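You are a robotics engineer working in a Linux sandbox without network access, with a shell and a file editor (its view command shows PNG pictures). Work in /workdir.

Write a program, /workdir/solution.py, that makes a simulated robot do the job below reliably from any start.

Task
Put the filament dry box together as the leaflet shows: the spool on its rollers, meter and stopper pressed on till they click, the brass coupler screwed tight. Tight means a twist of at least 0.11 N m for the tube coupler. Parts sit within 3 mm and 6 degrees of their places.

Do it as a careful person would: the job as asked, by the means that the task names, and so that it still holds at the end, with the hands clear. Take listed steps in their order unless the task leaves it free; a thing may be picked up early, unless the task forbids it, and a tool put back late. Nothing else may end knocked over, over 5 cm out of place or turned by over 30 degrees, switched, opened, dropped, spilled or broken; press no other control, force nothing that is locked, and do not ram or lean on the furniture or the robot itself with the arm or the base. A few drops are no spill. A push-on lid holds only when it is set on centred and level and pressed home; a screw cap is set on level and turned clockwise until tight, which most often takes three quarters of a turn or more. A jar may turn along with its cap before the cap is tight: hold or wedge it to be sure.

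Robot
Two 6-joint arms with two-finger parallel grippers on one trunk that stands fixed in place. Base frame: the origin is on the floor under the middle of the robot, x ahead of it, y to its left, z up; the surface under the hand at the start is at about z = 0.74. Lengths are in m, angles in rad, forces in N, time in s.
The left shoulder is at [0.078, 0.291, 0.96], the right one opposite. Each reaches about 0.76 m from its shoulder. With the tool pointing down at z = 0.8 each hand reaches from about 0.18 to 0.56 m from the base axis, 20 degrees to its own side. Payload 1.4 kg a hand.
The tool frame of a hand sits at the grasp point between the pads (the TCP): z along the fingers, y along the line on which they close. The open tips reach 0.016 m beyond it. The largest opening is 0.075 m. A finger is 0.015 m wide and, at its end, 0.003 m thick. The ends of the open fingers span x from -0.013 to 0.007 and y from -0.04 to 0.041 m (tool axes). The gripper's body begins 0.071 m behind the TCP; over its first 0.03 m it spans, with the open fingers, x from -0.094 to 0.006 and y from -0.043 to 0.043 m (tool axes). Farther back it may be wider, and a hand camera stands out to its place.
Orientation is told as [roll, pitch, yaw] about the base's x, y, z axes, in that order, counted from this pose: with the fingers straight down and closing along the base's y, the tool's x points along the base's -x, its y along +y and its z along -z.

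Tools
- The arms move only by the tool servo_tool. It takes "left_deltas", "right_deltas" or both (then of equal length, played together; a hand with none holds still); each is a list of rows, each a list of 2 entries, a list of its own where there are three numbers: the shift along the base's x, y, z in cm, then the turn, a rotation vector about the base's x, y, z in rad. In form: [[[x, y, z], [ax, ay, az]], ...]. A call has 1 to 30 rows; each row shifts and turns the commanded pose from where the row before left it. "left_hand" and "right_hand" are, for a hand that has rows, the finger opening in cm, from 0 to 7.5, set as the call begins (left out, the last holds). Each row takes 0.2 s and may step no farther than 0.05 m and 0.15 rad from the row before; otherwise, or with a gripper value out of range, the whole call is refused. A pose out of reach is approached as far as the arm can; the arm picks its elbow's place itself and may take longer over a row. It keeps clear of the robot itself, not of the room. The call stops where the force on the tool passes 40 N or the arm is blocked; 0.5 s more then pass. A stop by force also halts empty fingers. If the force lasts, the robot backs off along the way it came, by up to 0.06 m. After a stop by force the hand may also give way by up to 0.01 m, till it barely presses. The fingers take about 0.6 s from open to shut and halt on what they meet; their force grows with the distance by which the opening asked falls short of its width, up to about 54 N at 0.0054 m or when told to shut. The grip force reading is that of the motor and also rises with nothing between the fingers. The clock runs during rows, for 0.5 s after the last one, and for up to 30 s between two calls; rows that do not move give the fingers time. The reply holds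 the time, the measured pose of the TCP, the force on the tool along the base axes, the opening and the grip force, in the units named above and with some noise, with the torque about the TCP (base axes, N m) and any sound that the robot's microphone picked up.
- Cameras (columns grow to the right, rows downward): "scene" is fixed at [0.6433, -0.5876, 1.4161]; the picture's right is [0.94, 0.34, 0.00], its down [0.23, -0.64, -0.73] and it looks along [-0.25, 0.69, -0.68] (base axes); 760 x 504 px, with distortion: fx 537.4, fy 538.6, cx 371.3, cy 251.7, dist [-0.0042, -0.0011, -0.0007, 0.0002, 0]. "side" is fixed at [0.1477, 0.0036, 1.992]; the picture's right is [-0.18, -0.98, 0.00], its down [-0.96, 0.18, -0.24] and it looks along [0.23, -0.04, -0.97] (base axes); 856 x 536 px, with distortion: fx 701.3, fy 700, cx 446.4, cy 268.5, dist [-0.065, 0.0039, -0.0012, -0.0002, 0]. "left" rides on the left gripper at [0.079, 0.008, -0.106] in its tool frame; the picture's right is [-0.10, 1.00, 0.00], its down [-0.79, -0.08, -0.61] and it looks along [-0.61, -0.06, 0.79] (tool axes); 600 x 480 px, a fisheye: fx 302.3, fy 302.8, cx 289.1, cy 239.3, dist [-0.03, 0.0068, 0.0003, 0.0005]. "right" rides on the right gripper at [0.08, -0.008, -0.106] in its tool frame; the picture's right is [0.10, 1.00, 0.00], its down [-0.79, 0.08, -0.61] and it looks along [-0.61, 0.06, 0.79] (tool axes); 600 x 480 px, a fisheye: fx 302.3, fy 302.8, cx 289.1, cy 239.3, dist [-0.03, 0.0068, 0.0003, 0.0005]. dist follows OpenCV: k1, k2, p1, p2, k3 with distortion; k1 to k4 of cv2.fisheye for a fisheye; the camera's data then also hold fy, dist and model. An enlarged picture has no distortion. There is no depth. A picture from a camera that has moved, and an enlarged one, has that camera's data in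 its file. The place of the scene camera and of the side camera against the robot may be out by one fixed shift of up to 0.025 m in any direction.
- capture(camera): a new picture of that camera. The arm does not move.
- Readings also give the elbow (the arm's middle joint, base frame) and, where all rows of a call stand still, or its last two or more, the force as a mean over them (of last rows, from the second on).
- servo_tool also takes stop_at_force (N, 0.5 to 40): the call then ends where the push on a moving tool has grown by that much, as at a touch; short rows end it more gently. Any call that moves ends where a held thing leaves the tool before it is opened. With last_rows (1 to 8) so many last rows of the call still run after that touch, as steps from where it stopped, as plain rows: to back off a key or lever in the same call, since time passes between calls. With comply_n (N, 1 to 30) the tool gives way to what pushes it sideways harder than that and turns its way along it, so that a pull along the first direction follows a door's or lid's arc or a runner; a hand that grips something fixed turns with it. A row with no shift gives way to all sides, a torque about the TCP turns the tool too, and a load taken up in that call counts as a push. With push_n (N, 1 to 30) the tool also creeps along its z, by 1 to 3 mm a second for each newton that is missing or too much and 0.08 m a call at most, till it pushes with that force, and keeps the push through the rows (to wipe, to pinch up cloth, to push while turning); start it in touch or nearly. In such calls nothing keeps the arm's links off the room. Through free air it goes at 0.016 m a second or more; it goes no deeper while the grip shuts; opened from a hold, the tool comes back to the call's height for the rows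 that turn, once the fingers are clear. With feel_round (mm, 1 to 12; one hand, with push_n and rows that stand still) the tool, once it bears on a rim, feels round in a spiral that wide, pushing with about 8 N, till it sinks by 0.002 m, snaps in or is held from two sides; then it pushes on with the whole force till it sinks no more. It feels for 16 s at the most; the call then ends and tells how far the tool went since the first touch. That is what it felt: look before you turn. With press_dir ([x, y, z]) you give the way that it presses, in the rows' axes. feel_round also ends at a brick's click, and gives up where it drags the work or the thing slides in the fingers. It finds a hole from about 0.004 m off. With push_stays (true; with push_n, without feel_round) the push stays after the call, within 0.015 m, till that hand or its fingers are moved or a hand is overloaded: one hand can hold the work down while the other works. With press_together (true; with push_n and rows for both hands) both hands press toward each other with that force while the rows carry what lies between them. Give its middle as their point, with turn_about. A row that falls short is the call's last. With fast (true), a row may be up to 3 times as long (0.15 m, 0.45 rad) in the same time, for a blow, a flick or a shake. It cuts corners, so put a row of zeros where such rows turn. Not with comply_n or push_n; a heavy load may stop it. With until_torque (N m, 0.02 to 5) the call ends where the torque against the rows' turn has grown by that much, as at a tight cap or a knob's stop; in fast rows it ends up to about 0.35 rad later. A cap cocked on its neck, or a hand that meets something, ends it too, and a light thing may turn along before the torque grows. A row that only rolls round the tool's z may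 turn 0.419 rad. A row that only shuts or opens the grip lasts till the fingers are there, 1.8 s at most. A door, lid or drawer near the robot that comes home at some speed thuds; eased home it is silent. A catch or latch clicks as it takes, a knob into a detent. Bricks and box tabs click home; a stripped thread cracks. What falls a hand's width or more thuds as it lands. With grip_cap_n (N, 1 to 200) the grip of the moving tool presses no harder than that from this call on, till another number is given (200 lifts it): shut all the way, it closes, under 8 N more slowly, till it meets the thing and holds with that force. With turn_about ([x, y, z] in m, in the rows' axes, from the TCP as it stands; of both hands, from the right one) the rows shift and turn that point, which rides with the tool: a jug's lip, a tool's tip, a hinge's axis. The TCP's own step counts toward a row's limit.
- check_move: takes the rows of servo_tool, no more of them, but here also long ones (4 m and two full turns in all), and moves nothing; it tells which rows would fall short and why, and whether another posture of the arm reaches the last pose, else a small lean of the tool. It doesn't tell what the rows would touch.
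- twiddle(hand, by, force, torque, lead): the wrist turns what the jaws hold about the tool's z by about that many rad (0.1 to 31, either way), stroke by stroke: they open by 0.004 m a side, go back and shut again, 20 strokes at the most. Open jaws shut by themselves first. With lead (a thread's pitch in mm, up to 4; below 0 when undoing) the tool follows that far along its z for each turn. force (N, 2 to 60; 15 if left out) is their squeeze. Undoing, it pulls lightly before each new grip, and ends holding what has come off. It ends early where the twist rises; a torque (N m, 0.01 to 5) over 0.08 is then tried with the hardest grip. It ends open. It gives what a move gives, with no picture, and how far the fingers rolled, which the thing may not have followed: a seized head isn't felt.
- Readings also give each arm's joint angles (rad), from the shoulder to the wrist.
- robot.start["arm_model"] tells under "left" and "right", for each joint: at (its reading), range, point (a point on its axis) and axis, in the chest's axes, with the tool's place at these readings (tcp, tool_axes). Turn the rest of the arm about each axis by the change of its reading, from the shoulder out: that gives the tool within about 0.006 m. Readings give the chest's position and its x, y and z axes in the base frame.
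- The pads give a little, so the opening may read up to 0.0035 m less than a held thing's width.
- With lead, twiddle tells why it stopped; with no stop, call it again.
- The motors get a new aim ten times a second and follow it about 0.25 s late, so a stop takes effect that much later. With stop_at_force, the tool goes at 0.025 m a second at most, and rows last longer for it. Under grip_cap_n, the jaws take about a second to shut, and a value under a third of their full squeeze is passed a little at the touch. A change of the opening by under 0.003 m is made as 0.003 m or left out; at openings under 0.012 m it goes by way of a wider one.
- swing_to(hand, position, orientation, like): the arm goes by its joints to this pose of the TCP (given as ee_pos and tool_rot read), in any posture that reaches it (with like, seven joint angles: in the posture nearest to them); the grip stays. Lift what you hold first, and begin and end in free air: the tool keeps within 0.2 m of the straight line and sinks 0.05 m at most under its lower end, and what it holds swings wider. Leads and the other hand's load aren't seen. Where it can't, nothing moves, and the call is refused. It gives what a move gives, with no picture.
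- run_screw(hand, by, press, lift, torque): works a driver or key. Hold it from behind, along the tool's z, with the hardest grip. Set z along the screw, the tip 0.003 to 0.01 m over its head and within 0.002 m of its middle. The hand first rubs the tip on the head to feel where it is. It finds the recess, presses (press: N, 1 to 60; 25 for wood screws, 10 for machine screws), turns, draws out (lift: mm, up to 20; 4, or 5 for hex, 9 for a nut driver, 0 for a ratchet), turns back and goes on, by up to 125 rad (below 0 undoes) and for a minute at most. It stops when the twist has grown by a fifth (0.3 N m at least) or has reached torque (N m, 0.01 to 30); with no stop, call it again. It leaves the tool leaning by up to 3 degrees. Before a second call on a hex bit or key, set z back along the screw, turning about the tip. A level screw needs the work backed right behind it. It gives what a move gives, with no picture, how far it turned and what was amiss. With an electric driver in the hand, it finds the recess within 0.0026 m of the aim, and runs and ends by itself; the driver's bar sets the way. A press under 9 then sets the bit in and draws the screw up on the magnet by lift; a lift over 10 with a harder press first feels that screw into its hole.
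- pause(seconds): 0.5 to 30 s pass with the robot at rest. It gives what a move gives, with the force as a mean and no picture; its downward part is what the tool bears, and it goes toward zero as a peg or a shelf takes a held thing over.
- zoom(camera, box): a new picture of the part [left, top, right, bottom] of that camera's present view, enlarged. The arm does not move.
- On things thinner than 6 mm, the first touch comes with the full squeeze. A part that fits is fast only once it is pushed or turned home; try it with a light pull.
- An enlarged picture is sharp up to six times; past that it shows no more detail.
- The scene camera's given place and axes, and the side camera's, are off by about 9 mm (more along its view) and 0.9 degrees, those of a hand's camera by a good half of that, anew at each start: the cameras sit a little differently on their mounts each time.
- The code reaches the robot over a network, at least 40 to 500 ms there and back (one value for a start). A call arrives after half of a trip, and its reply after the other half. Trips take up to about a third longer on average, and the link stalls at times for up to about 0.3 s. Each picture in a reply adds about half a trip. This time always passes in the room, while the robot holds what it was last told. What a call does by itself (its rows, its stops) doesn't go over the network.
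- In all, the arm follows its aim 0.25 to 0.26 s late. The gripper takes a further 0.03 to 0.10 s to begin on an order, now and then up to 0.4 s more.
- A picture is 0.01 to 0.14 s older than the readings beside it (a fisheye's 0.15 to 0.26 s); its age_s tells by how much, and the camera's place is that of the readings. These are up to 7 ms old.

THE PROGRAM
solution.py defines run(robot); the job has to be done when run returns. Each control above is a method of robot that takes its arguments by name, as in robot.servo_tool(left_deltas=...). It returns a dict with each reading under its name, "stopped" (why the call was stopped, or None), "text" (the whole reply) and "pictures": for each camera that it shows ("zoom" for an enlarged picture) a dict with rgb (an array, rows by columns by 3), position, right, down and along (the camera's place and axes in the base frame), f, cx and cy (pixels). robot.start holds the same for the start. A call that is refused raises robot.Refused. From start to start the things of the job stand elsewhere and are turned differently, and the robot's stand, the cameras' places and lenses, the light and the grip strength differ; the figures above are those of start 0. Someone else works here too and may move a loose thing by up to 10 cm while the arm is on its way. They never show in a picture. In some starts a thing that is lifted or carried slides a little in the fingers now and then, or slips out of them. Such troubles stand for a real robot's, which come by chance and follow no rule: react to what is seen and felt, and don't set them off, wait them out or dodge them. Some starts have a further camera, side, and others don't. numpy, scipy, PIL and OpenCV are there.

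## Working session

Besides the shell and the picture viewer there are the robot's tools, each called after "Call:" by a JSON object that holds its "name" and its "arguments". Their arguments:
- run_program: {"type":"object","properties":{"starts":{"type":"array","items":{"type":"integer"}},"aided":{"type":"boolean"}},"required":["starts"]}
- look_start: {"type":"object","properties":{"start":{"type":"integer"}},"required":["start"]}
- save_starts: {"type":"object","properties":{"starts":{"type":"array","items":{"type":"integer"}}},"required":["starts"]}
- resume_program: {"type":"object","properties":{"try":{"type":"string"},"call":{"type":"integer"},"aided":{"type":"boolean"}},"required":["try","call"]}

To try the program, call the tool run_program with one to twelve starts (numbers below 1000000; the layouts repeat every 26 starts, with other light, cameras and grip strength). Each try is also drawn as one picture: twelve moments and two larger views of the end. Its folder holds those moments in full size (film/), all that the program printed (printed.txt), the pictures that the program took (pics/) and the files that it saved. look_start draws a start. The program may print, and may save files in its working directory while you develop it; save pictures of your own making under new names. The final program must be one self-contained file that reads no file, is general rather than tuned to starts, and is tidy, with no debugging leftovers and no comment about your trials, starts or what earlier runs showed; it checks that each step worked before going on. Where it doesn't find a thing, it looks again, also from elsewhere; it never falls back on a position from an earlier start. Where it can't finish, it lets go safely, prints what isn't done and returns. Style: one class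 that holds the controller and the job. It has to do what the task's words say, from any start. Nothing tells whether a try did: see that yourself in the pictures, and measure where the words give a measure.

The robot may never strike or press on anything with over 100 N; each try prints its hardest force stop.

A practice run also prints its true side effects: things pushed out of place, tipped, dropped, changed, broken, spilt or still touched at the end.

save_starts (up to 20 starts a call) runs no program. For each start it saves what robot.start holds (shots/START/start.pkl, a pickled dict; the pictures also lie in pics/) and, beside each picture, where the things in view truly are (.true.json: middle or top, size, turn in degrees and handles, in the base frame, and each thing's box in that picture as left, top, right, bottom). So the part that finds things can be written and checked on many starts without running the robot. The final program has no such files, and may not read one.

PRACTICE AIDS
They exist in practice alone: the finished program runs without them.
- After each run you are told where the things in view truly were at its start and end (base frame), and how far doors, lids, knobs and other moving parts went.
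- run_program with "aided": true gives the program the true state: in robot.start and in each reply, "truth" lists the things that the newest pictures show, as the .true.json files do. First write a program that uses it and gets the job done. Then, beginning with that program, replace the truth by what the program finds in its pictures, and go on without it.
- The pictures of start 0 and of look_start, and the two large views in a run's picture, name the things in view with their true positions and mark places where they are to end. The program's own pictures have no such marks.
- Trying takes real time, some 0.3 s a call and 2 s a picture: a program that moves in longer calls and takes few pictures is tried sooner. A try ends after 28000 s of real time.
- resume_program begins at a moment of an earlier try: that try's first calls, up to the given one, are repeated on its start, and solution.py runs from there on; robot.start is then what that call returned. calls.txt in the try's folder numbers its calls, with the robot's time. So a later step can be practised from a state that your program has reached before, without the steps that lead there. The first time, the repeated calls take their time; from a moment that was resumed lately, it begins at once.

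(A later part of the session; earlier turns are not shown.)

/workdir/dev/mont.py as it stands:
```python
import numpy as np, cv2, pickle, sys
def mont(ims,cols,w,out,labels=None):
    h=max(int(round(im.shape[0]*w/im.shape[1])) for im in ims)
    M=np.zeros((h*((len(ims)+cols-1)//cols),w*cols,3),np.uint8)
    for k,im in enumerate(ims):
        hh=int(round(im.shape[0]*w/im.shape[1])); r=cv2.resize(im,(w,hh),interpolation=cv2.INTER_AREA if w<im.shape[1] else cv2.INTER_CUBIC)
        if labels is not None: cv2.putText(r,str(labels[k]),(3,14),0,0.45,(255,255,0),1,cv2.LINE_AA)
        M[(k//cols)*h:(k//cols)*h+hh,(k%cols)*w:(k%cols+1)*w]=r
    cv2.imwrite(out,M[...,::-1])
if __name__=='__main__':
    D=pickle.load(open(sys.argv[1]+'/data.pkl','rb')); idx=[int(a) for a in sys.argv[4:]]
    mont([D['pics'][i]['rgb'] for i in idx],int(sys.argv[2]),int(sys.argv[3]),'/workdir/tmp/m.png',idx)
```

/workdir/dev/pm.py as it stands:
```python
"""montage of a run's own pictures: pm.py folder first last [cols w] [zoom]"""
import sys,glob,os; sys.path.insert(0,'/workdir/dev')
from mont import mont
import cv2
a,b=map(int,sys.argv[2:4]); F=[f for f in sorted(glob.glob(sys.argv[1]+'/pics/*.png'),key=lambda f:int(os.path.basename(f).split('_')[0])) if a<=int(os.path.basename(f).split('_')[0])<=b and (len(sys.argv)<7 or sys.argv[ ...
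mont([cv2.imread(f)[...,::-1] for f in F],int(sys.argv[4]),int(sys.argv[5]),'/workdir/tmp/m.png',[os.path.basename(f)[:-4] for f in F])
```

Call:
{"name": "run_program", "arguments": {"starts": [116,117,118,119,120,121,122,123,124,125,126,127]}}

```text
start 116: the program ran to its end; ended at 1271 s after 573 calls; force stops 0; side effects: none; picture: runs/040_start116/film.png
truly, at the start (base frame, m): roller base middle [0.384, -0.154, 0.76], turned -63.0 degrees; spool roller middle [0.33, -0.308, 0.759], turned -91.0 degrees; desiccant cartridge middle [0.55, -0.089, 0.775], turned 145.0 degrees; spool roller middle [0.385, -0.434, 0.753], turned -19.0 degrees; desiccant cartridge middle [0.27, -0.424, 0.775], turned -129.0 degrees; sample spool middle [0.485, -0.345, 0.809], turned -91.0 degrees; clear hood middle [0.438, 0.061, 0.829], turned -1.0 degrees; humidity meter middle [0.252, -0.218, 0.753], turned 82.0 degrees; outlet stopper middle [0.547, -0.201, 0.754], turned -154.0 degrees; tube coupler middle [0.295, -0.011, 0.755], turned 180.0 degrees; roller rest middle [0.33, -0.337, 0.752], turned -91.0 degrees; folded blue t-shirt middle [0.405, 0.295, 0.771], turned -89.0 degrees; folded blue t-shirt middle [0.415, 0.299, 0.75], turned -91.0 degrees; dry box kit board middle [0.409, -0.144, 0.743], turned -91.0 degrees; spool cradle middle [0.485, -0.345, 0.753], turned -91.0 degrees; blue t-shirt middle [0.438, -0.649, 0.777], its own corners (two of the hem, then the upper outer ends) [[0.414, -0.678, 0.745], [0.425, -0.619, 0.745], [0.408, -0.56, 0.745], [0.484, -0.695, 0.745]], the middle of its top edge [0.452, -0.622, 0.804], 19% lying open
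truly, at the end (base frame, m): roller base middle [0.383, -0.156, 0.76], turned -64.0 degrees; spool roller middle [0.366, -0.124, 0.768], turned -64.0 degrees; desiccant cartridge middle [0.35, -0.085, 0.783], turned 115.0 degrees; spool roller middle [0.398, -0.189, 0.768], turned 116.0 degrees; desiccant cartridge middle [0.417, -0.226, 0.783], turned -64.0 degrees; sample spool middle [0.38, -0.157, 0.825], turned 116.0 degrees; clear hood middle [0.383, -0.156, 0.837], turned -65.0 degrees; humidity meter middle [0.357, -0.1, 0.905], turned -64.0 degrees; outlet stopper middle [0.383, -0.207, 0.905], turned 138.0 degrees; tube coupler middle [0.43, -0.218, 0.906], turned 165.0 degrees; roller rest middle [0.329, -0.338, 0.752], turned -91.0 degrees; blue t-shirt middle [0.438, -0.649, 0.777], its own corners (two of the hem, then the upper outer ends) [[0.414, -0.678, 0.745], [0.425, -0.619, 0.745], [0.408, -0.56, 0.745], [0.484, -0.695, 0.745]], the middle of its top edge [0.452, -0.622, 0.804], 19% lying open; shirt basket middle [0.43, -0.64, 0.77], turned -90.0 degrees; folded blue t-shirt middle [0.405, 0.295, 0.771], turned -89.0 degrees; folded blue t-shirt middle [0.415, 0.299, 0.75], turned -91.0 degrees; spool cradle middle [0.485, -0.345, 0.753], turned -91.0 degrees
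The dry box is put together.

start 117: the program ran to its end; ended at 1419 s after 708 calls; force stops 0; side effects: none; picture: runs/040_start117/film.png
truly, at the start (base frame, m): roller base middle [0.437, 0.079, 0.76], turned 91.0 degrees; spool roller middle [0.418, -0.252, 0.754], turned -167.0 degrees; desiccant cartridge middle [0.548, 0.09, 0.775], turned 150.0 degrees; spool roller middle [0.287, -0.153, 0.758], turned -83.0 degrees; desiccant cartridge middle [0.295, 0.287, 0.775], turned -148.0 degrees; sample spool middle [0.49, -0.15, 0.809], turned -90.0 degrees; clear hood middle [0.435, 0.255, 0.829], turned 0.0 degrees; humidity meter middle [0.423, -0.092, 0.754], turned -93.0 degrees; outlet stopper middle [0.268, 0.009, 0.754], turned -7.0 degrees; tube coupler middle [0.25, 0.186, 0.752], turned -67.0 degrees; blue t-shirt middle [0.438, -0.449, 0.777], its own corners (two of the hem, then the upper outer ends) [[0.414, -0.478, 0.745], [0.425, -0.419, 0.745], [0.408, -0.36, 0.745], [0.484, -0.495, 0.745]], the middle of its top edge [0.452, -0.422, 0.804], 19% lying open; shirt basket middle [0.43, -0.44, 0.77], turned -90.0 degrees; folded blue t-shirt middle [0.405, 0.495, 0.771], turned -89.0 degrees; roller rest middle [0.334, -0.145, 0.752], turned -90.0 degrees; folded blue t-shirt middle [0.415, 0.499, 0.75], turned -91.0 degrees; dry box kit board middle [0.41, 0.05, 0.743], turned -90.0 degrees
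truly, at the end (base frame, m): roller base middle [0.436, 0.077, 0.76], turned 90.0 degrees; spool roller middle [0.436, 0.04, 0.768], turned -90.0 degrees; desiccant cartridge middle [0.437, 0.154, 0.783], turned 90.0 degrees; spool roller middle [0.437, 0.113, 0.768], turned -90.0 degrees; desiccant cartridge middle [0.435, -0.001, 0.783], turned 90.0 degrees; sample spool middle [0.435, 0.077, 0.825], turned -90.0 degrees; clear hood middle [0.436, 0.077, 0.837], turned -91.0 degrees; humidity meter middle [0.437, 0.139, 0.905], turned -91.0 degrees; outlet stopper middle [0.413, 0.032, 0.905], turned -56.0 degrees; tube coupler middle [0.45, 0.001, 0.906], turned 104.0 degrees; folded blue t-shirt middle [0.405, 0.495, 0.771], turned -89.0 degrees; folded blue t-shirt middle [0.415, 0.499, 0.75], turned -91.0 degrees; blue t-shirt middle [0.438, -0.449, 0.777], its own corners (two of the hem, then the upper outer ends) [[0.414, -0.478, 0.745], [0.425, -0.419, 0.745], [0.408, -0.36, 0.745], [0.484, -0.495, 0.745]], the middle of its top edge [0.452, -0.422, 0.804], 19% lying open; shirt basket middle [0.43, -0.44, 0.77], turned -90.0 degrees; roller rest middle [0.334, -0.146, 0.752], turned -89.0 degrees
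The dry box is put together.

start 118: the program ran to its end; ended at 1334 s after 799 calls; force stops 0; side effects: none; picture: runs/040_start118/film.png
truly, at the start (base frame, m): roller base middle [0.418, 0.008, 0.76], turned -175.0 degrees; spool roller middle [0.307, -0.29, 0.753], turned 6.0 degrees; desiccant cartridge middle [0.273, 0.072, 0.775], turned -26.0 degrees; spool roller middle [0.228, -0.264, 0.755], turned 159.0 degrees; desiccant cartridge middle [0.403, 0.106, 0.775], turned -29.0 degrees; sample spool middle [0.441, -0.197, 0.809], turned -89.0 degrees; clear hood middle [0.392, 0.231, 0.829], turned 10.0 degrees; humidity meter middle [0.199, 0.22, 0.753], turned -8.0 degrees; outlet stopper middle [0.218, 0.02, 0.754], turned 31.0 degrees; tube coupler middle [0.271, 0.125, 0.755], turned 80.0 degrees; dry box kit board middle [0.357, 0.001, 0.743], turned -89.0 degrees; roller rest middle [0.286, -0.194, 0.752], turned -89.0 degrees; folded blue t-shirt middle [0.355, 0.445, 0.771], turned -89.0 degrees; spool cradle middle [0.441, -0.197, 0.753], turned -89.0 degrees; folded blue t-shirt middle [0.365, 0.45, 0.75], turned -91.0 degrees; dry box leaflet middle [0.677, 0.069, 0.873], turned -85.0 degrees
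truly, at the end (base frame, m): roller base middle [0.416, 0.004, 0.76], turned -179.0 degrees; spool roller middle [0.38, 0.004, 0.768], turned 1.0 degrees; desiccant cartridge middle [0.339, 0.002, 0.783], turned 2.0 degrees; spool roller middle [0.453, 0.005, 0.768], turned 1.0 degrees; desiccant cartridge middle [0.494, 0.004, 0.783], turned 1.0 degrees; sample spool middle [0.416, 0.003, 0.825], turned 1.0 degrees; clear hood middle [0.416, 0.004, 0.837], turned 0.0 degrees; humidity meter middle [0.354, 0.004, 0.905], turned 2.0 degrees; outlet stopper middle [0.462, -0.017, 0.905], turned -56.0 degrees; tube coupler middle [0.492, 0.021, 0.906], turned 49.0 degrees; folded blue t-shirt middle [0.355, 0.445, 0.771], turned -89.0 degrees; blue t-shirt middle [0.388, -0.499, 0.777], its own corners (two of the hem, then the upper outer ends) [[0.364, -0.528, 0.745], [0.375, -0.469, 0.745], [0.358, -0.41, 0.745], [0.434, -0.545, 0.745]], the middle of its top edge [0.402, -0.472, 0.804], 19% lying open; folded blue t-shirt middle [0.365, 0.45, 0.75], turned -91.0 degrees; shirt basket middle [0.38, -0.49, 0.77], turned -90.0 degrees; roller rest middle [0.286, -0.194, 0.752], turned -89.0 degrees; spool cradle middle [0.441, -0.198, 0.753], turned -89.0 degrees
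The dry box is put together.

start 119: the program ran to its end; ended at 1200 s after 650 calls; force stops 0; side effects: none; picture: runs/040_start119/film.png
truly, at the start (base frame, m): roller base middle [0.44, 0.0, 0.76], turned -90.0 degrees; spool roller middle [0.441, -0.323, 0.75], turned -63.0 degrees; desiccant cartridge middle [0.534, 0.032, 0.775], turned -9.0 degrees; spool roller middle [0.351, -0.333, 0.75], turned 102.0 degrees; desiccant cartridge middle [0.343, -0.105, 0.775], turned 134.0 degrees; sample spool middle [0.49, -0.2, 0.809], turned -90.0 degrees; clear hood middle [0.478, 0.206, 0.829], turned -6.0 degrees; humidity meter middle [0.246, 0.175, 0.752], turned -99.0 degrees; outlet stopper middle [0.267, 0.098, 0.754], turned 20.0 degrees; tube coupler middle [0.391, 0.294, 0.752], turned -23.0 degrees; roller rest middle [0.334, -0.195, 0.752], turned -90.0 degrees; dry box kit board middle [0.41, 0.0, 0.743], turned -90.0 degrees; spool cradle middle [0.49, -0.2, 0.753], turned -90.0 degrees; folded blue t-shirt middle [0.405, 0.445, 0.771], turned -89.0 degrees; folded blue t-shirt middle [0.415, 0.449, 0.75], turned -91.0 degrees; dry box leaflet middle [0.718, 0.007, 0.873], turned -92.0 degrees
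truly, at the end (base frame, m): roller base middle [0.438, -0.002, 0.76], turned -90.0 degrees; spool roller middle [0.439, 0.034, 0.768], turned 90.0 degrees; desiccant cartridge middle [0.438, -0.08, 0.783], turned -90.0 degrees; spool roller middle [0.439, -0.039, 0.768], turned 90.0 degrees; desiccant cartridge middle [0.439, 0.075, 0.783], turned 91.0 degrees; sample spool middle [0.437, -0.002, 0.825], turned -90.0 degrees; clear hood middle [0.438, -0.003, 0.837], turned 89.0 degrees; humidity meter middle [0.437, -0.065, 0.905], turned 90.0 degrees; outlet stopper middle [0.461, 0.043, 0.905], turned 48.0 degrees; tube coupler middle [0.423, 0.073, 0.906], turned -76.0 degrees; folded blue t-shirt middle [0.405, 0.445, 0.771], turned -89.0 degrees; blue t-shirt middle [0.438, -0.499, 0.777], its own corners (two of the hem, then the upper outer ends) [[0.414, -0.528, 0.745], [0.425, -0.469, 0.745], [0.408, -0.41, 0.745], [0.484, -0.545, 0.745]], the middle of its top edge [0.452, -0.472, 0.804], 19% lying open; folded blue t-shirt middle [0.415, 0.449, 0.75], turned -91.0 degrees; shirt basket middle [0.43, -0.49, 0.77], turned -90.0 degrees; roller rest middle [0.334, -0.195, 0.752], turned -90.0 degrees; spool cradle middle [0.49, -0.2, 0.753], turned -90.0 degrees
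The dry box is put together.

start 120: the program ran to its end; ended at 1585 s after 731 calls; force stops 0; side effects: none; picture: runs/040_start120/film.png
truly, at the start (base frame, m): roller base middle [0.475, -0.106, 0.76], turned -89.0 degrees; spool roller middle [0.372, -0.274, 0.759], turned -89.0 degrees; desiccant cartridge middle [0.344, -0.153, 0.775], turned 2.0 degrees; spool roller middle [0.369, -0.411, 0.754], turned 160.0 degrees; desiccant cartridge middle [0.323, -0.009, 0.775], turned 170.0 degrees; sample spool middle [0.561, -0.437, 0.795], turned 13.0 degrees; clear hood middle [0.466, 0.099, 0.829], turned 1.0 degrees; humidity meter middle [0.57, -0.157, 0.754], turned 127.0 degrees; outlet stopper middle [0.606, -0.048, 0.748], turned 92.0 degrees; tube coupler middle [0.297, -0.126, 0.755], turned -143.0 degrees; roller rest middle [0.373, -0.303, 0.752], turned -89.0 degrees; dry box kit board middle [0.445, -0.106, 0.743], turned -89.0 degrees; folded blue t-shirt middle [0.455, 0.345, 0.771], turned -89.0 degrees; folded blue t-shirt middle [0.465, 0.35, 0.75], turned -91.0 degrees; spool cradle middle [0.529, -0.305, 0.753], turned -89.0 degrees
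truly, at the end (base frame, m): roller base middle [0.476, -0.11, 0.76], turned -92.0 degrees; spool roller middle [0.478, -0.073, 0.768], turned -92.0 degrees; desiccant cartridge middle [0.474, -0.188, 0.783], turned -92.0 degrees; spool roller middle [0.474, -0.146, 0.768], turned 88.0 degrees; desiccant cartridge middle [0.479, -0.031, 0.783], turned -92.0 degrees; sample spool middle [0.475, -0.11, 0.825], turned 88.0 degrees; clear hood middle [0.476, -0.11, 0.837], turned -93.0 degrees; humidity meter middle [0.479, -0.048, 0.905], turned -91.0 degrees; outlet stopper middle [0.452, -0.155, 0.905], turned 109.0 degrees; tube coupler middle [0.489, -0.187, 0.906], turned 31.0 degrees; folded blue t-shirt middle [0.455, 0.345, 0.771], turned -89.0 degrees; blue t-shirt middle [0.488, -0.602, 0.776], its own corners (two of the hem, then the upper outer ends) [[0.464, -0.63, 0.745], [0.475, -0.571, 0.745], [0.459, -0.512, 0.745], [0.534, -0.648, 0.745]], the middle of its top edge [0.502, -0.576, 0.804], 19% lying open; roller rest middle [0.373, -0.303, 0.752], turned -89.0 degrees; shirt basket middle [0.48, -0.592, 0.77], turned -90.0 degrees; folded blue t-shirt middle [0.465, 0.35, 0.75], turned -91.0 degrees; spool cradle middle [0.529, -0.305, 0.753], turned -89.0 degrees
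The dry box is put together.

start 121: the program ran to its end; ended at 1113 s after 631 calls; force stops 0; side effects: none; picture: runs/040_start121/film.png
truly, at the start (base frame, m): roller base middle [0.446, -0.18, 0.76], turned -88.0 degrees; spool roller middle [0.422, -0.343, 0.756], turned 164.0 degrees; desiccant cartridge middle [0.25, -0.247, 0.772], turned -54.0 degrees; spool roller middle [0.376, -0.48, 0.753], turned 15.0 degrees; desiccant cartridge middle [0.538, -0.094, 0.775], turned -155.0 degrees; sample spool middle [0.504, -0.378, 0.809], turned -88.0 degrees; clear hood middle [0.433, 0.025, 0.829], turned 2.0 degrees; humidity meter middle [0.254, 0.059, 0.753], turned -87.0 degrees; outlet stopper middle [0.273, -0.125, 0.754], turned -75.0 degrees; tube coupler middle [0.505, -0.044, 0.755], turned 76.0 degrees; folded blue t-shirt middle [0.405, 0.295, 0.771], turned -89.0 degrees; roller rest middle [0.347, -0.378, 0.752], turned -88.0 degrees; folded blue t-shirt middle [0.415, 0.299, 0.75], turned -91.0 degrees; dry box kit board middle [0.416, -0.181, 0.743], turned -88.0 degrees; spool cradle middle [0.504, -0.378, 0.753], turned -88.0 degrees; dry box leaflet middle [0.716, -0.162, 0.873], turned -84.0 degrees
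truly, at the end (base frame, m): roller base middle [0.448, -0.177, 0.76], turned -89.0 degrees; spool roller middle [0.449, -0.214, 0.768], turned -89.0 degrees; desiccant cartridge middle [0.448, -0.256, 0.783], turned -89.0 degrees; spool roller middle [0.448, -0.141, 0.768], turned 91.0 degrees; desiccant cartridge middle [0.447, -0.1, 0.783], turned -89.0 degrees; sample spool middle [0.448, -0.177, 0.825], turned 91.0 degrees; clear hood middle [0.448, -0.176, 0.837], turned -90.0 degrees; humidity meter middle [0.448, -0.114, 0.905], turned -90.0 degrees; outlet stopper middle [0.426, -0.222, 0.905], turned -165.0 degrees; tube coupler middle [0.464, -0.252, 0.906], turned 179.0 degrees; roller rest middle [0.347, -0.378, 0.752], turned -88.0 degrees; blue t-shirt middle [0.438, -0.649, 0.777], its own corners (two of the hem, then the upper outer ends) [[0.414, -0.678, 0.745], [0.425, -0.619, 0.745], [0.408, -0.56, 0.745], [0.484, -0.695, 0.745]], the middle of its top edge [0.452, -0.622, 0.804], 19% lying open; shirt basket middle [0.43, -0.64, 0.77], turned -90.0 degrees; folded blue t-shirt middle [0.405, 0.295, 0.771], turned -89.0 degrees; folded blue t-shirt middle [0.415, 0.299, 0.75], turned -91.0 degrees; spool cradle middle [0.503, -0.378, 0.753], turned -87.0 degrees
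The dry box is put together.

start 122: the program ran to its end; ended at 1540 s after 491 calls; force stops 0; side effects: none; picture: runs/040_start122/film.png
truly, at the start (base frame, m): roller base middle [0.402, 0.027, 0.76], turned 175.0 degrees; spool roller middle [0.351, -0.209, 0.756], turned -4.0 degrees; desiccant cartridge middle [0.261, -0.117, 0.775], turned 136.0 degrees; spool roller middle [0.235, -0.319, 0.754], turned -3.0 degrees; desiccant cartridge middle [0.246, 0.076, 0.775], turned 35.0 degrees; sample spool middle [0.423, -0.366, 0.8], turned 85.0 degrees; clear hood middle [0.376, 0.171, 0.829], turned -2.0 degrees; humidity meter middle [0.221, 0.158, 0.754], turned 165.0 degrees; outlet stopper middle [0.433, 0.237, 0.754], turned -61.0 degrees; tube coupler middle [0.221, 0.231, 0.755], turned 73.0 degrees; dry box kit board middle [0.345, -0.033, 0.743], turned -92.0 degrees; roller rest middle [0.264, -0.226, 0.752], turned -92.0 degrees; folded blue t-shirt middle [0.355, 0.395, 0.771], turned -89.0 degrees; folded blue t-shirt middle [0.365, 0.4, 0.75], turned -91.0 degrees; spool cradle middle [0.42, -0.236, 0.753], turned -92.0 degrees; dry box leaflet middle [0.678, -0.028, 0.873], turned -82.0 degrees
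truly, at the end (base frame, m): roller base middle [0.402, 0.027, 0.76], turned 175.0 degrees; spool roller middle [0.438, 0.023, 0.768], turned -6.0 degrees; desiccant cartridge middle [0.228, 0.138, 0.757], turned -87.0 degrees; spool roller middle [0.366, 0.031, 0.768], turned -5.0 degrees; desiccant cartridge middle [0.324, 0.034, 0.783], turned -5.0 degrees; sample spool middle [0.423, -0.366, 0.8], turned 85.0 degrees; clear hood middle [0.376, 0.171, 0.829], turned -2.0 degrees; humidity meter middle [0.207, 0.181, 0.754], turned 166.0 degrees; outlet stopper middle [0.433, 0.237, 0.754], turned -61.0 degrees; tube coupler middle [0.221, 0.231, 0.755], turned 73.0 degrees; folded blue t-shirt middle [0.355, 0.395, 0.771], turned -89.0 degrees; blue t-shirt middle [0.388, -0.552, 0.776], its own corners (two of the hem, then the upper outer ends) [[0.364, -0.581, 0.745], [0.375, -0.522, 0.745], [0.359, -0.462, 0.745], [0.434, -0.598, 0.745]], the middle of its top edge [0.402, -0.526, 0.804], 19% lying open; folded blue t-shirt middle [0.365, 0.4, 0.75], turned -91.0 degrees; shirt basket middle [0.38, -0.543, 0.77], turned -91.0 degrees; roller rest middle [0.264, -0.226, 0.752], turned -92.0 degrees; spool cradle middle [0.42, -0.236, 0.753], turned -92.0 degrees
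Trying again: the left arm doesn't reach there.
Trying again: the cartridge 2 slipped out of the fingers.
Trying again: the cartridge 2 can't be grasped as it seems to lie.
Trying again: the cartridge 2 is not where it was.
Trying again: the cartridge 2 is not where it was.
Trying again: the cartridge 2 was not found.
Trying again: the cartridge 2 was not found.
Trying again: the cartridge 2 was not found.
Trying again: the cartridge 2 was not found.
Trying again: the cartridge 2 was not found.
Giving up: the cartridge 2 could not be fitted.
Not done: cartridge 2, spool, hood, stopper, meter, coupler.

start 123: the program ran to its end; ended at 1239 s after 629 calls; force stops 0; side effects: none; picture: runs/040_start123/film.png
truly, at the start (base frame, m): roller base middle [0.385, -0.014, 0.76], turned -76.0 degrees; spool roller middle [0.284, -0.216, 0.759], turned -90.0 degrees; desiccant cartridge middle [0.5, 0.052, 0.775], turned 99.0 degrees; spool roller middle [0.284, -0.276, 0.759], turned -90.0 degrees; desiccant cartridge middle [0.483, -0.123, 0.775], turned -1.0 degrees; sample spool middle [0.366, -0.37, 0.8], turned -90.0 degrees; clear hood middle [0.385, 0.155, 0.829], turned 0.0 degrees; humidity meter middle [0.205, -0.308, 0.753], turned 30.0 degrees; outlet stopper middle [0.366, 0.233, 0.754], turned -3.0 degrees; tube coupler middle [0.314, 0.242, 0.753], turned 152.0 degrees; dry box kit board middle [0.36, -0.05, 0.743], turned -90.0 degrees; folded blue t-shirt middle [0.355, 0.395, 0.771], turned -89.0 degrees; roller rest middle [0.284, -0.245, 0.752], turned -90.0 degrees; folded blue t-shirt middle [0.365, 0.399, 0.75], turned -91.0 degrees; spool cradle middle [0.44, -0.25, 0.753], turned -90.0 degrees; dry box leaflet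 middle [0.683, 0.0, 0.873], turned -85.0 degrees
truly, at the end (base frame, m): roller base middle [0.385, -0.014, 0.76], turned -77.0 degrees; spool roller middle [0.393, -0.049, 0.768], turned -77.0 degrees; desiccant cartridge middle [0.368, 0.063, 0.783], turned 103.0 degrees; spool roller middle [0.377, 0.022, 0.768], turned -77.0 degrees; desiccant cartridge middle [0.402, -0.089, 0.783], turned -77.0 degrees; sample spool middle [0.385, -0.014, 0.825], turned 103.0 degrees; clear hood middle [0.385, -0.013, 0.837], turned 102.0 degrees; humidity meter middle [0.398, -0.074, 0.905], turned 102.0 degrees; outlet stopper middle [0.397, 0.037, 0.905], turned 59.0 degrees; tube coupler middle [0.353, 0.058, 0.906], turned 82.0 degrees; blue t-shirt middle [0.388, -0.554, 0.776], its own corners (two of the hem, then the upper outer ends) [[0.364, -0.583, 0.745], [0.374, -0.524, 0.745], [0.358, -0.465, 0.745], [0.434, -0.599, 0.745]], the middle of its top edge [0.402, -0.527, 0.803], 19% lying open; folded blue t-shirt middle [0.355, 0.395, 0.771], turned -89.0 degrees; shirt basket middle [0.38, -0.545, 0.77], turned -90.0 degrees; folded blue t-shirt middle [0.365, 0.399, 0.75], turned -91.0 degrees; roller rest middle [0.284, -0.244, 0.752], turned -89.0 degrees; spool cradle middle [0.44, -0.25, 0.753], turned -90.0 degrees
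The dry box is put together.

start 124: the program ran to its end; ended at 1368 s after 713 calls; force stops 0; side effects: none; picture: runs/040_start124/film.png
truly, at the start (base frame, m): roller base middle [0.48, -0.106, 0.76], turned -92.0 degrees; spool roller middle [0.369, -0.269, 0.759], turned -92.0 degrees; desiccant cartridge middle [0.35, 0.109, 0.775], turned -103.0 degrees; spool roller middle [0.354, -0.332, 0.758], turned 1.0 degrees; desiccant cartridge middle [0.362, -0.065, 0.775], turned 97.0 degrees; sample spool middle [0.511, -0.415, 0.802], turned 126.0 degrees; clear hood middle [0.512, 0.091, 0.829], turned 3.0 degrees; humidity meter middle [0.591, -0.174, 0.754], turned 176.0 degrees; outlet stopper middle [0.282, 0.003, 0.748], turned -91.0 degrees; tube coupler middle [0.323, 0.037, 0.755], turned 88.0 degrees; roller rest middle [0.368, -0.298, 0.752], turned -92.0 degrees; blue t-shirt middle [0.488, -0.602, 0.776], its own corners (two of the hem, then the upper outer ends) [[0.464, -0.629, 0.745], [0.475, -0.571, 0.745], [0.459, -0.511, 0.745], [0.534, -0.646, 0.745]], the middle of its top edge [0.502, -0.576, 0.804], 19% lying open; shirt basket middle [0.48, -0.591, 0.77], turned -90.0 degrees; folded blue t-shirt middle [0.455, 0.345, 0.771], turned -89.0 degrees; dry box kit board middle [0.45, -0.105, 0.743], turned -92.0 degrees; folded blue t-shirt middle [0.465, 0.35, 0.75], turned -91.0 degrees
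truly, at the end (base frame, m): roller base middle [0.479, -0.108, 0.76], turned -93.0 degrees; spool roller middle [0.482, -0.071, 0.768], turned -93.0 degrees; desiccant cartridge middle [0.484, -0.03, 0.783], turned 87.0 degrees; spool roller middle [0.478, -0.144, 0.768], turned -93.0 degrees; desiccant cartridge middle [0.476, -0.186, 0.783], turned 87.0 degrees; sample spool middle [0.478, -0.108, 0.825], turned -93.0 degrees; clear hood middle [0.479, -0.108, 0.837], turned -93.0 degrees; humidity meter middle [0.483, -0.046, 0.905], turned -94.0 degrees; outlet stopper middle [0.455, -0.153, 0.905], turned 54.0 degrees; tube coupler middle [0.491, -0.185, 0.906], turned 156.0 degrees; roller rest middle [0.364, -0.299, 0.752], turned -89.0 degrees; blue t-shirt middle [0.488, -0.602, 0.776], its own corners (two of the hem, then the upper outer ends) [[0.464, -0.629, 0.745], [0.475, -0.571, 0.745], [0.459, -0.511, 0.745], [0.534, -0.647, 0.745]], the middle of its top edge [0.502, -0.576, 0.804], 19% lying open; folded blue t-shirt middle [0.455, 0.345, 0.771], turned -89.0 degrees; shirt basket middle [0.48, -0.591, 0.77], turned -90.0 degrees; folded blue t-shirt middle [0.465, 0.35, 0.75], turned -91.0 degrees; spool cradle middle [0.526, -0.291, 0.753], turned -96.0 degrees
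Trying again: the stopper is not where it was.
The dry box is put together.

start 125: the program ran to its end; ended at 1491 s after 800 calls; force stops 0; side effects: none; picture: runs/040_start125/film.png
truly, at the start (base frame, m): roller base middle [0.44, -0.1, 0.76], turned -90.0 degrees; spool roller middle [0.399, -0.392, 0.753], turned -137.0 degrees; desiccant cartridge middle [0.556, -0.291, 0.775], turned 9.0 degrees; spool roller middle [0.341, -0.395, 0.754], turned -15.0 degrees; desiccant cartridge middle [0.527, -0.128, 0.775], turned 83.0 degrees; sample spool middle [0.49, -0.3, 0.809], turned -90.0 degrees; clear hood middle [0.435, 0.105, 0.829], turned 0.0 degrees; humidity meter middle [0.271, -0.029, 0.754], turned 150.0 degrees; outlet stopper middle [0.246, 0.089, 0.748], turned -123.0 degrees; tube coupler middle [0.457, 0.034, 0.755], turned -18.0 degrees; dry box kit board middle [0.41, -0.1, 0.743], turned -90.0 degrees; roller rest middle [0.334, -0.295, 0.752], turned -90.0 degrees; folded blue t-shirt middle [0.405, 0.345, 0.771], turned -89.0 degrees; spool cradle middle [0.49, -0.3, 0.753], turned -90.0 degrees; folded blue t-shirt middle [0.415, 0.349, 0.75], turned -91.0 degrees; dry box leaflet middle [0.705, -0.175, 0.873], turned -89.0 degrees
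truly, at the end (base frame, m): roller base middle [0.441, -0.09, 0.76], turned -91.0 degrees; spool roller middle [0.442, -0.126, 0.768], turned -91.0 degrees; desiccant cartridge middle [0.444, -0.012, 0.783], turned -91.0 degrees; spool roller middle [0.443, -0.054, 0.768], turned -91.0 degrees; desiccant cartridge middle [0.44, -0.167, 0.783], turned 88.0 degrees; sample spool middle [0.442, -0.09, 0.825], turned -91.0 degrees; clear hood middle [0.441, -0.091, 0.837], turned -92.0 degrees; humidity meter middle [0.443, -0.029, 0.905], turned -93.0 degrees; outlet stopper middle [0.418, -0.136, 0.905], turned 176.0 degrees; tube coupler middle [0.455, -0.167, 0.906], turned 110.0 degrees; blue t-shirt middle [0.438, -0.599, 0.777], its own corners (two of the hem, then the upper outer ends) [[0.414, -0.628, 0.745], [0.425, -0.569, 0.745], [0.408, -0.51, 0.745], [0.484, -0.645, 0.745]], the middle of its top edge [0.452, -0.572, 0.804], 19% lying open; folded blue t-shirt middle [0.405, 0.345, 0.771], turned -89.0 degrees; shirt basket middle [0.43, -0.59, 0.77], turned -90.0 degrees; folded blue t-shirt middle [0.415, 0.349, 0.75], turned -91.0 degrees; roller rest middle [0.334, -0.293, 0.752], turned -90.0 degrees; spool cradle middle [0.49, -0.298, 0.753], turned -90.0 degrees
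Trying again: the base doesn't take the cartridge 2.
The dry box is put together.

start 126: the program ran to its end; ended at 1461 s after 785 calls; force stops 0; side effects: none; picture: runs/040_start126/film.png
truly, at the start (base frame, m): roller base middle [0.454, -0.125, 0.76], turned -9.0 degrees; spool roller middle [0.293, -0.439, 0.753], turned 31.0 degrees; desiccant cartridge middle [0.493, -0.251, 0.775], turned 121.0 degrees; spool roller middle [0.427, -0.488, 0.75], turned 90.0 degrees; desiccant cartridge middle [0.248, -0.145, 0.775], turned -4.0 degrees; sample spool middle [0.463, -0.358, 0.809], turned -93.0 degrees; clear hood middle [0.442, 0.056, 0.829], turned 54.0 degrees; humidity meter middle [0.394, -0.293, 0.754], turned -98.0 degrees; outlet stopper middle [0.264, -0.271, 0.754], turned -121.0 degrees; tube coupler middle [0.306, 0.072, 0.755], turned 162.0 degrees; roller rest middle [0.308, -0.345, 0.752], turned -93.0 degrees; dry box kit board middle [0.393, -0.154, 0.743], turned -93.0 degrees; spool cradle middle [0.463, -0.358, 0.753], turned -93.0 degrees; folded blue t-shirt middle [0.405, 0.295, 0.771], turned -89.0 degrees; folded blue t-shirt middle [0.415, 0.3, 0.75], turned -91.0 degrees
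truly, at the end (base frame, m): roller base middle [0.458, -0.126, 0.76], turned -11.0 degrees; spool roller middle [0.422, -0.119, 0.768], turned 169.0 degrees; desiccant cartridge middle [0.382, -0.111, 0.783], turned -10.0 degrees; spool roller middle [0.494, -0.132, 0.768], turned 169.0 degrees; desiccant cartridge middle [0.535, -0.14, 0.783], turned -11.0 degrees; sample spool middle [0.458, -0.126, 0.825], turned -11.0 degrees; clear hood middle [0.459, -0.126, 0.837], turned -11.0 degrees; humidity meter middle [0.398, -0.113, 0.905], turned -11.0 degrees; outlet stopper middle [0.5, -0.156, 0.905], turned 98.0 degrees; tube coupler middle [0.537, -0.125, 0.906], turned 128.0 degrees; roller rest middle [0.309, -0.345, 0.752], turned -93.0 degrees; blue t-shirt middle [0.438, -0.649, 0.777], its own corners (two of the hem, then the upper outer ends) [[0.414, -0.678, 0.745], [0.425, -0.619, 0.745], [0.408, -0.56, 0.745], [0.484, -0.695, 0.745]], the middle of its top edge [0.452, -0.622, 0.804], 19% lying open; shirt basket middle [0.43, -0.64, 0.77], turned -90.0 degrees; folded blue t-shirt middle [0.405, 0.295, 0.771], turned -89.0 degrees; folded blue t-shirt middle [0.415, 0.3, 0.75], turned -91.0 degrees; spool cradle middle [0.464, -0.358, 0.753], turned -93.0 degrees
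Trying again: the roller 1 is not where it was.
Trying again: the coupler slipped out of the fingers.
The dry box is put together.

start 127: the program ran to its end; ended at 1576 s after 737 calls; force stops 0; side effects: none; picture: runs/040_start127/film.png
truly, at the start (base frame, m): roller base middle [0.39, -0.061, 0.76], turned -91.0 degrees; spool roller middle [0.417, -0.367, 0.75], turned -80.0 degrees; desiccant cartridge middle [0.489, -0.077, 0.775], turned -81.0 degrees; spool roller middle [0.288, -0.326, 0.756], turned 70.0 degrees; desiccant cartridge middle [0.226, 0.114, 0.775], turned -66.0 degrees; sample spool middle [0.437, -0.262, 0.809], turned -91.0 degrees; clear hood middle [0.411, 0.138, 0.829], turned -162.0 degrees; humidity meter middle [0.226, 0.005, 0.754], turned 9.0 degrees; outlet stopper middle [0.195, -0.201, 0.748], turned -89.0 degrees; tube coupler middle [0.237, 0.196, 0.755], turned 130.0 degrees; dry box kit board middle [0.36, -0.061, 0.743], turned -91.0 degrees; roller rest middle [0.281, -0.254, 0.752], turned -91.0 degrees; spool cradle middle [0.437, -0.262, 0.753], turned -91.0 degrees; folded blue t-shirt middle [0.355, 0.395, 0.771], turned -89.0 degrees; folded blue t-shirt middle [0.365, 0.399, 0.75], turned -91.0 degrees; dry box leaflet middle [0.644, -0.132, 0.873], turned -90.0 degrees
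truly, at the end (base frame, m): roller base middle [0.391, -0.061, 0.76], turned -92.0 degrees; spool roller middle [0.391, -0.098, 0.768], turned -92.0 degrees; desiccant cartridge middle [0.39, -0.139, 0.783], turned -92.0 degrees; spool roller middle [0.392, -0.025, 0.768], turned 88.0 degrees; desiccant cartridge middle [0.393, 0.016, 0.783], turned -91.0 degrees; sample spool middle [0.39, -0.061, 0.825], turned -92.0 degrees; clear hood middle [0.391, -0.062, 0.837], turned -92.0 degrees; humidity meter middle [0.393, 0.0, 0.905], turned -91.0 degrees; outlet stopper middle [0.367, -0.107, 0.905], turned 84.0 degrees; tube coupler middle [0.404, -0.138, 0.906], turned 75.0 degrees; blue t-shirt middle [0.388, -0.549, 0.777], its own corners (two of the hem, then the upper outer ends) [[0.364, -0.578, 0.745], [0.375, -0.519, 0.745], [0.358, -0.46, 0.745], [0.434, -0.595, 0.745]], the middle of its top edge [0.402, -0.522, 0.804], 19% lying open; shirt basket middle [0.38, -0.54, 0.77], turned -90.0 degrees; folded blue t-shirt middle [0.355, 0.395, 0.771], turned -89.0 degrees; folded blue t-shirt middle [0.365, 0.399, 0.75], turned -91.0 degrees; roller rest middle [0.281, -0.254, 0.752], turned -91.0 degrees; spool cradle middle [0.437, -0.262, 0.753], turned -91.0 degrees
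The dry box is put together.
```

```bash
cd /workdir; cmp solution.py bak/final_040.py && echo same; ls runs/040_start122/pics/*.png | sed 's/.*\///' | sort -n | tr '\n' ' ' | cut -c1-4000
```

```text
same
000_left.png 000_right.png 000_scene.png 000_side.png 003_right.png 005_zoom.png 006_right.png 009_zoom.png 010_right.png 013_right.png 016_right.png 018_right.png 021_right.png 023_right.png 026_left.png 029_zoom.png 030_left.png 033_zoom.png 034_left.png 037_left.png 040_left.png 044_left.png 047_left.png 050_left.png 056_zoom.png 061_zoom.png 068_zoom.png 071_zoom.png 072_zoom.png 074_zoom.png 075_zoom.png 080_zoom.png 081_zoom.png 087_zoom.png 088_zoom.png 093_zoom.png 095_zoom.png 100_zoom.png 109_zoom.png 111_zoom.png 112_zoom.png 114_zoom.png 115_zoom.png 122_zoom.png 123_zoom.png 125_zoom.png 126_zoom.png 132_zoom.png 133_zoom.png 137_zoom.png 143_zoom.png 148_zoom.png 152_zoom.png 155_zoom.png 156_zoom.png 158_zoom.png 159_zoom.png 162_zoom.png 163_zoom.png 170_zoom.png 171_zoom.png 175_zoom.png 177_zoom.png 181_zoom.png 188_zoom.png 191_zoom.png 192_zoom.png 194_zoom.png 199_left.png 201_left.png 203_left.png 205_left.png 208_left.png 210_left.png 212_left.png 214_left.png 217_left.png 219_left.png 224_right.png 227_right.png 232_left.png 234_left.png 236_left.png 238_left.png 241_left.png 244_right.png 246_right.png 249_right.png 251_right.png 253_right.png 258_zoom.png 262_right.png 264_right.png 267_right.png 269_right.png 271_right.png 273_right.png 278_left.png 280_left.png 285_right.png 287_right.png 289_right.png 291_right.png 293_right.png 297_left.png 299_left.png 302_left.png 304_left.png 308_left.png 312_zoom.png 314_right.png 316_right.png 319_right.png 321_right.png 323_right.png 325_right.png 329_left.png 331_left.png 336_right.png 338_right.png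 340_right.png 342_right.png 344_right.png 349_left.png 351_left.png 353_left.png 355_left.png 357_left.png 362_right.png 364_right.png 366_right.png 368_right.png 370_right.png 372_right.png 377_left.png 379_left.png 383_right.png 385_right.png 387_right.png 390_right.png 392_right.png 396_left.png 398_left.png 400_left.png 402_left.png 404_left.png 409_right.png 411_right.png 413_right.png 415_right.png 417_right.png 419_right.png 423_left.png 425_left.png 430_right.png 432_right.png 435_right.png 437_right.png 439_right.png 442_left.png 444_left.png 446_left.png 449_left.png 452_left.png 456_right.png 459_right.png 461_right.png 464_right.png 466_right.png 468_right.png 472_left.png 474_left.png 480_right.png 482_right.png 484_right.png 486_right.png 488_right.png 491_left.png 493_left.png 495_left.png 497_left.png 499_left.png 504_right.png 506_right.png 508_right.png 510_right.png 512_right.png 514_right.png 519_left.png 521_left.png 526_right.png 528_right.png 530_right.png 532_right.png 534_right.png 537_left.png 539_left.png 541_left.png 543_left.png 545_left.png 
```

View /workdir/runs/040_start122/film.png

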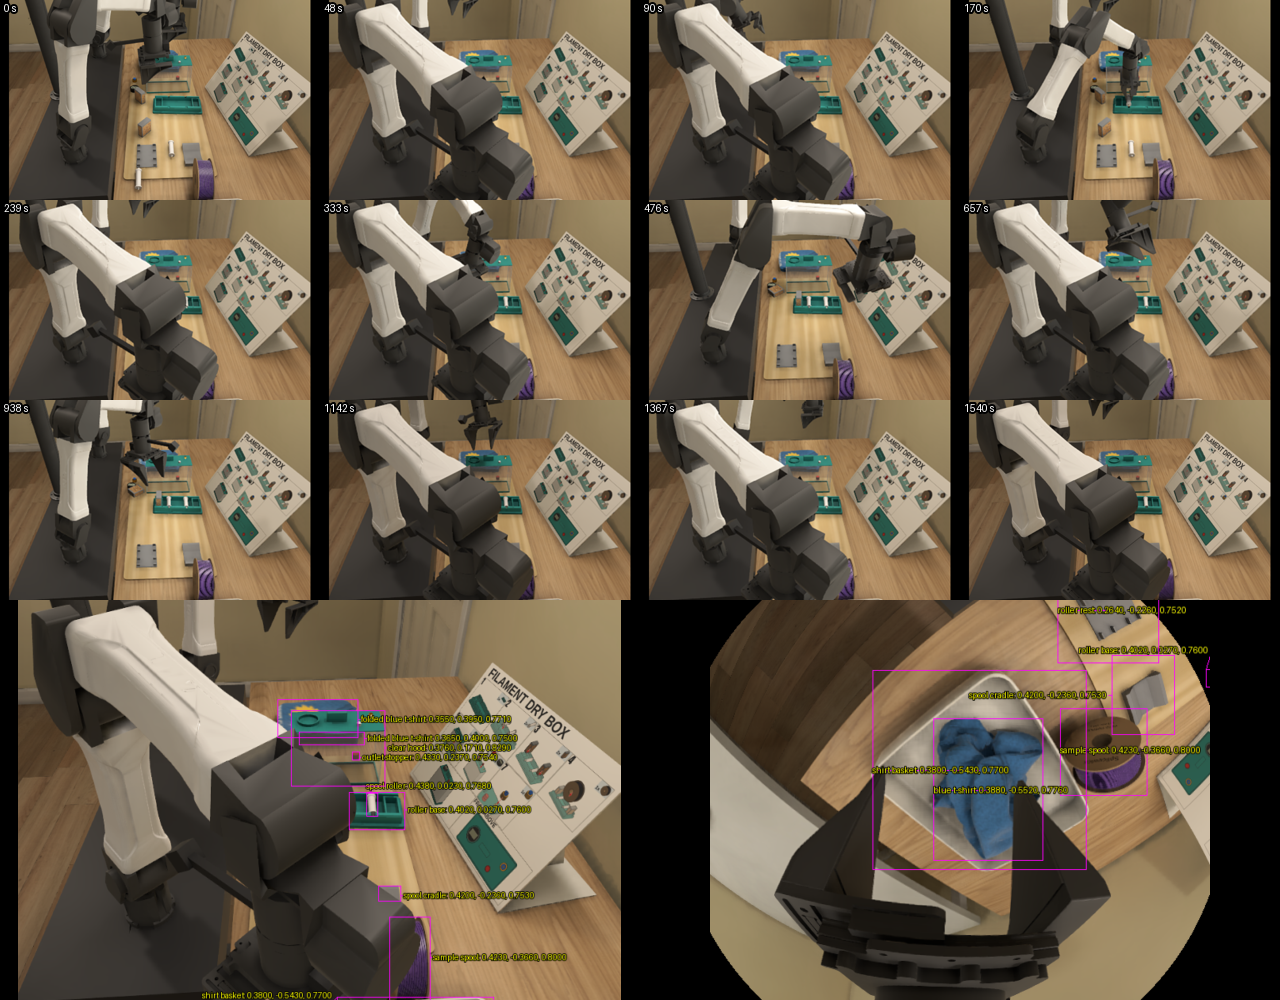

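```bash
cd /workdir; python3 dev/pm.py runs/040_start122 181 212 4 390
```

```text
(no output)
```

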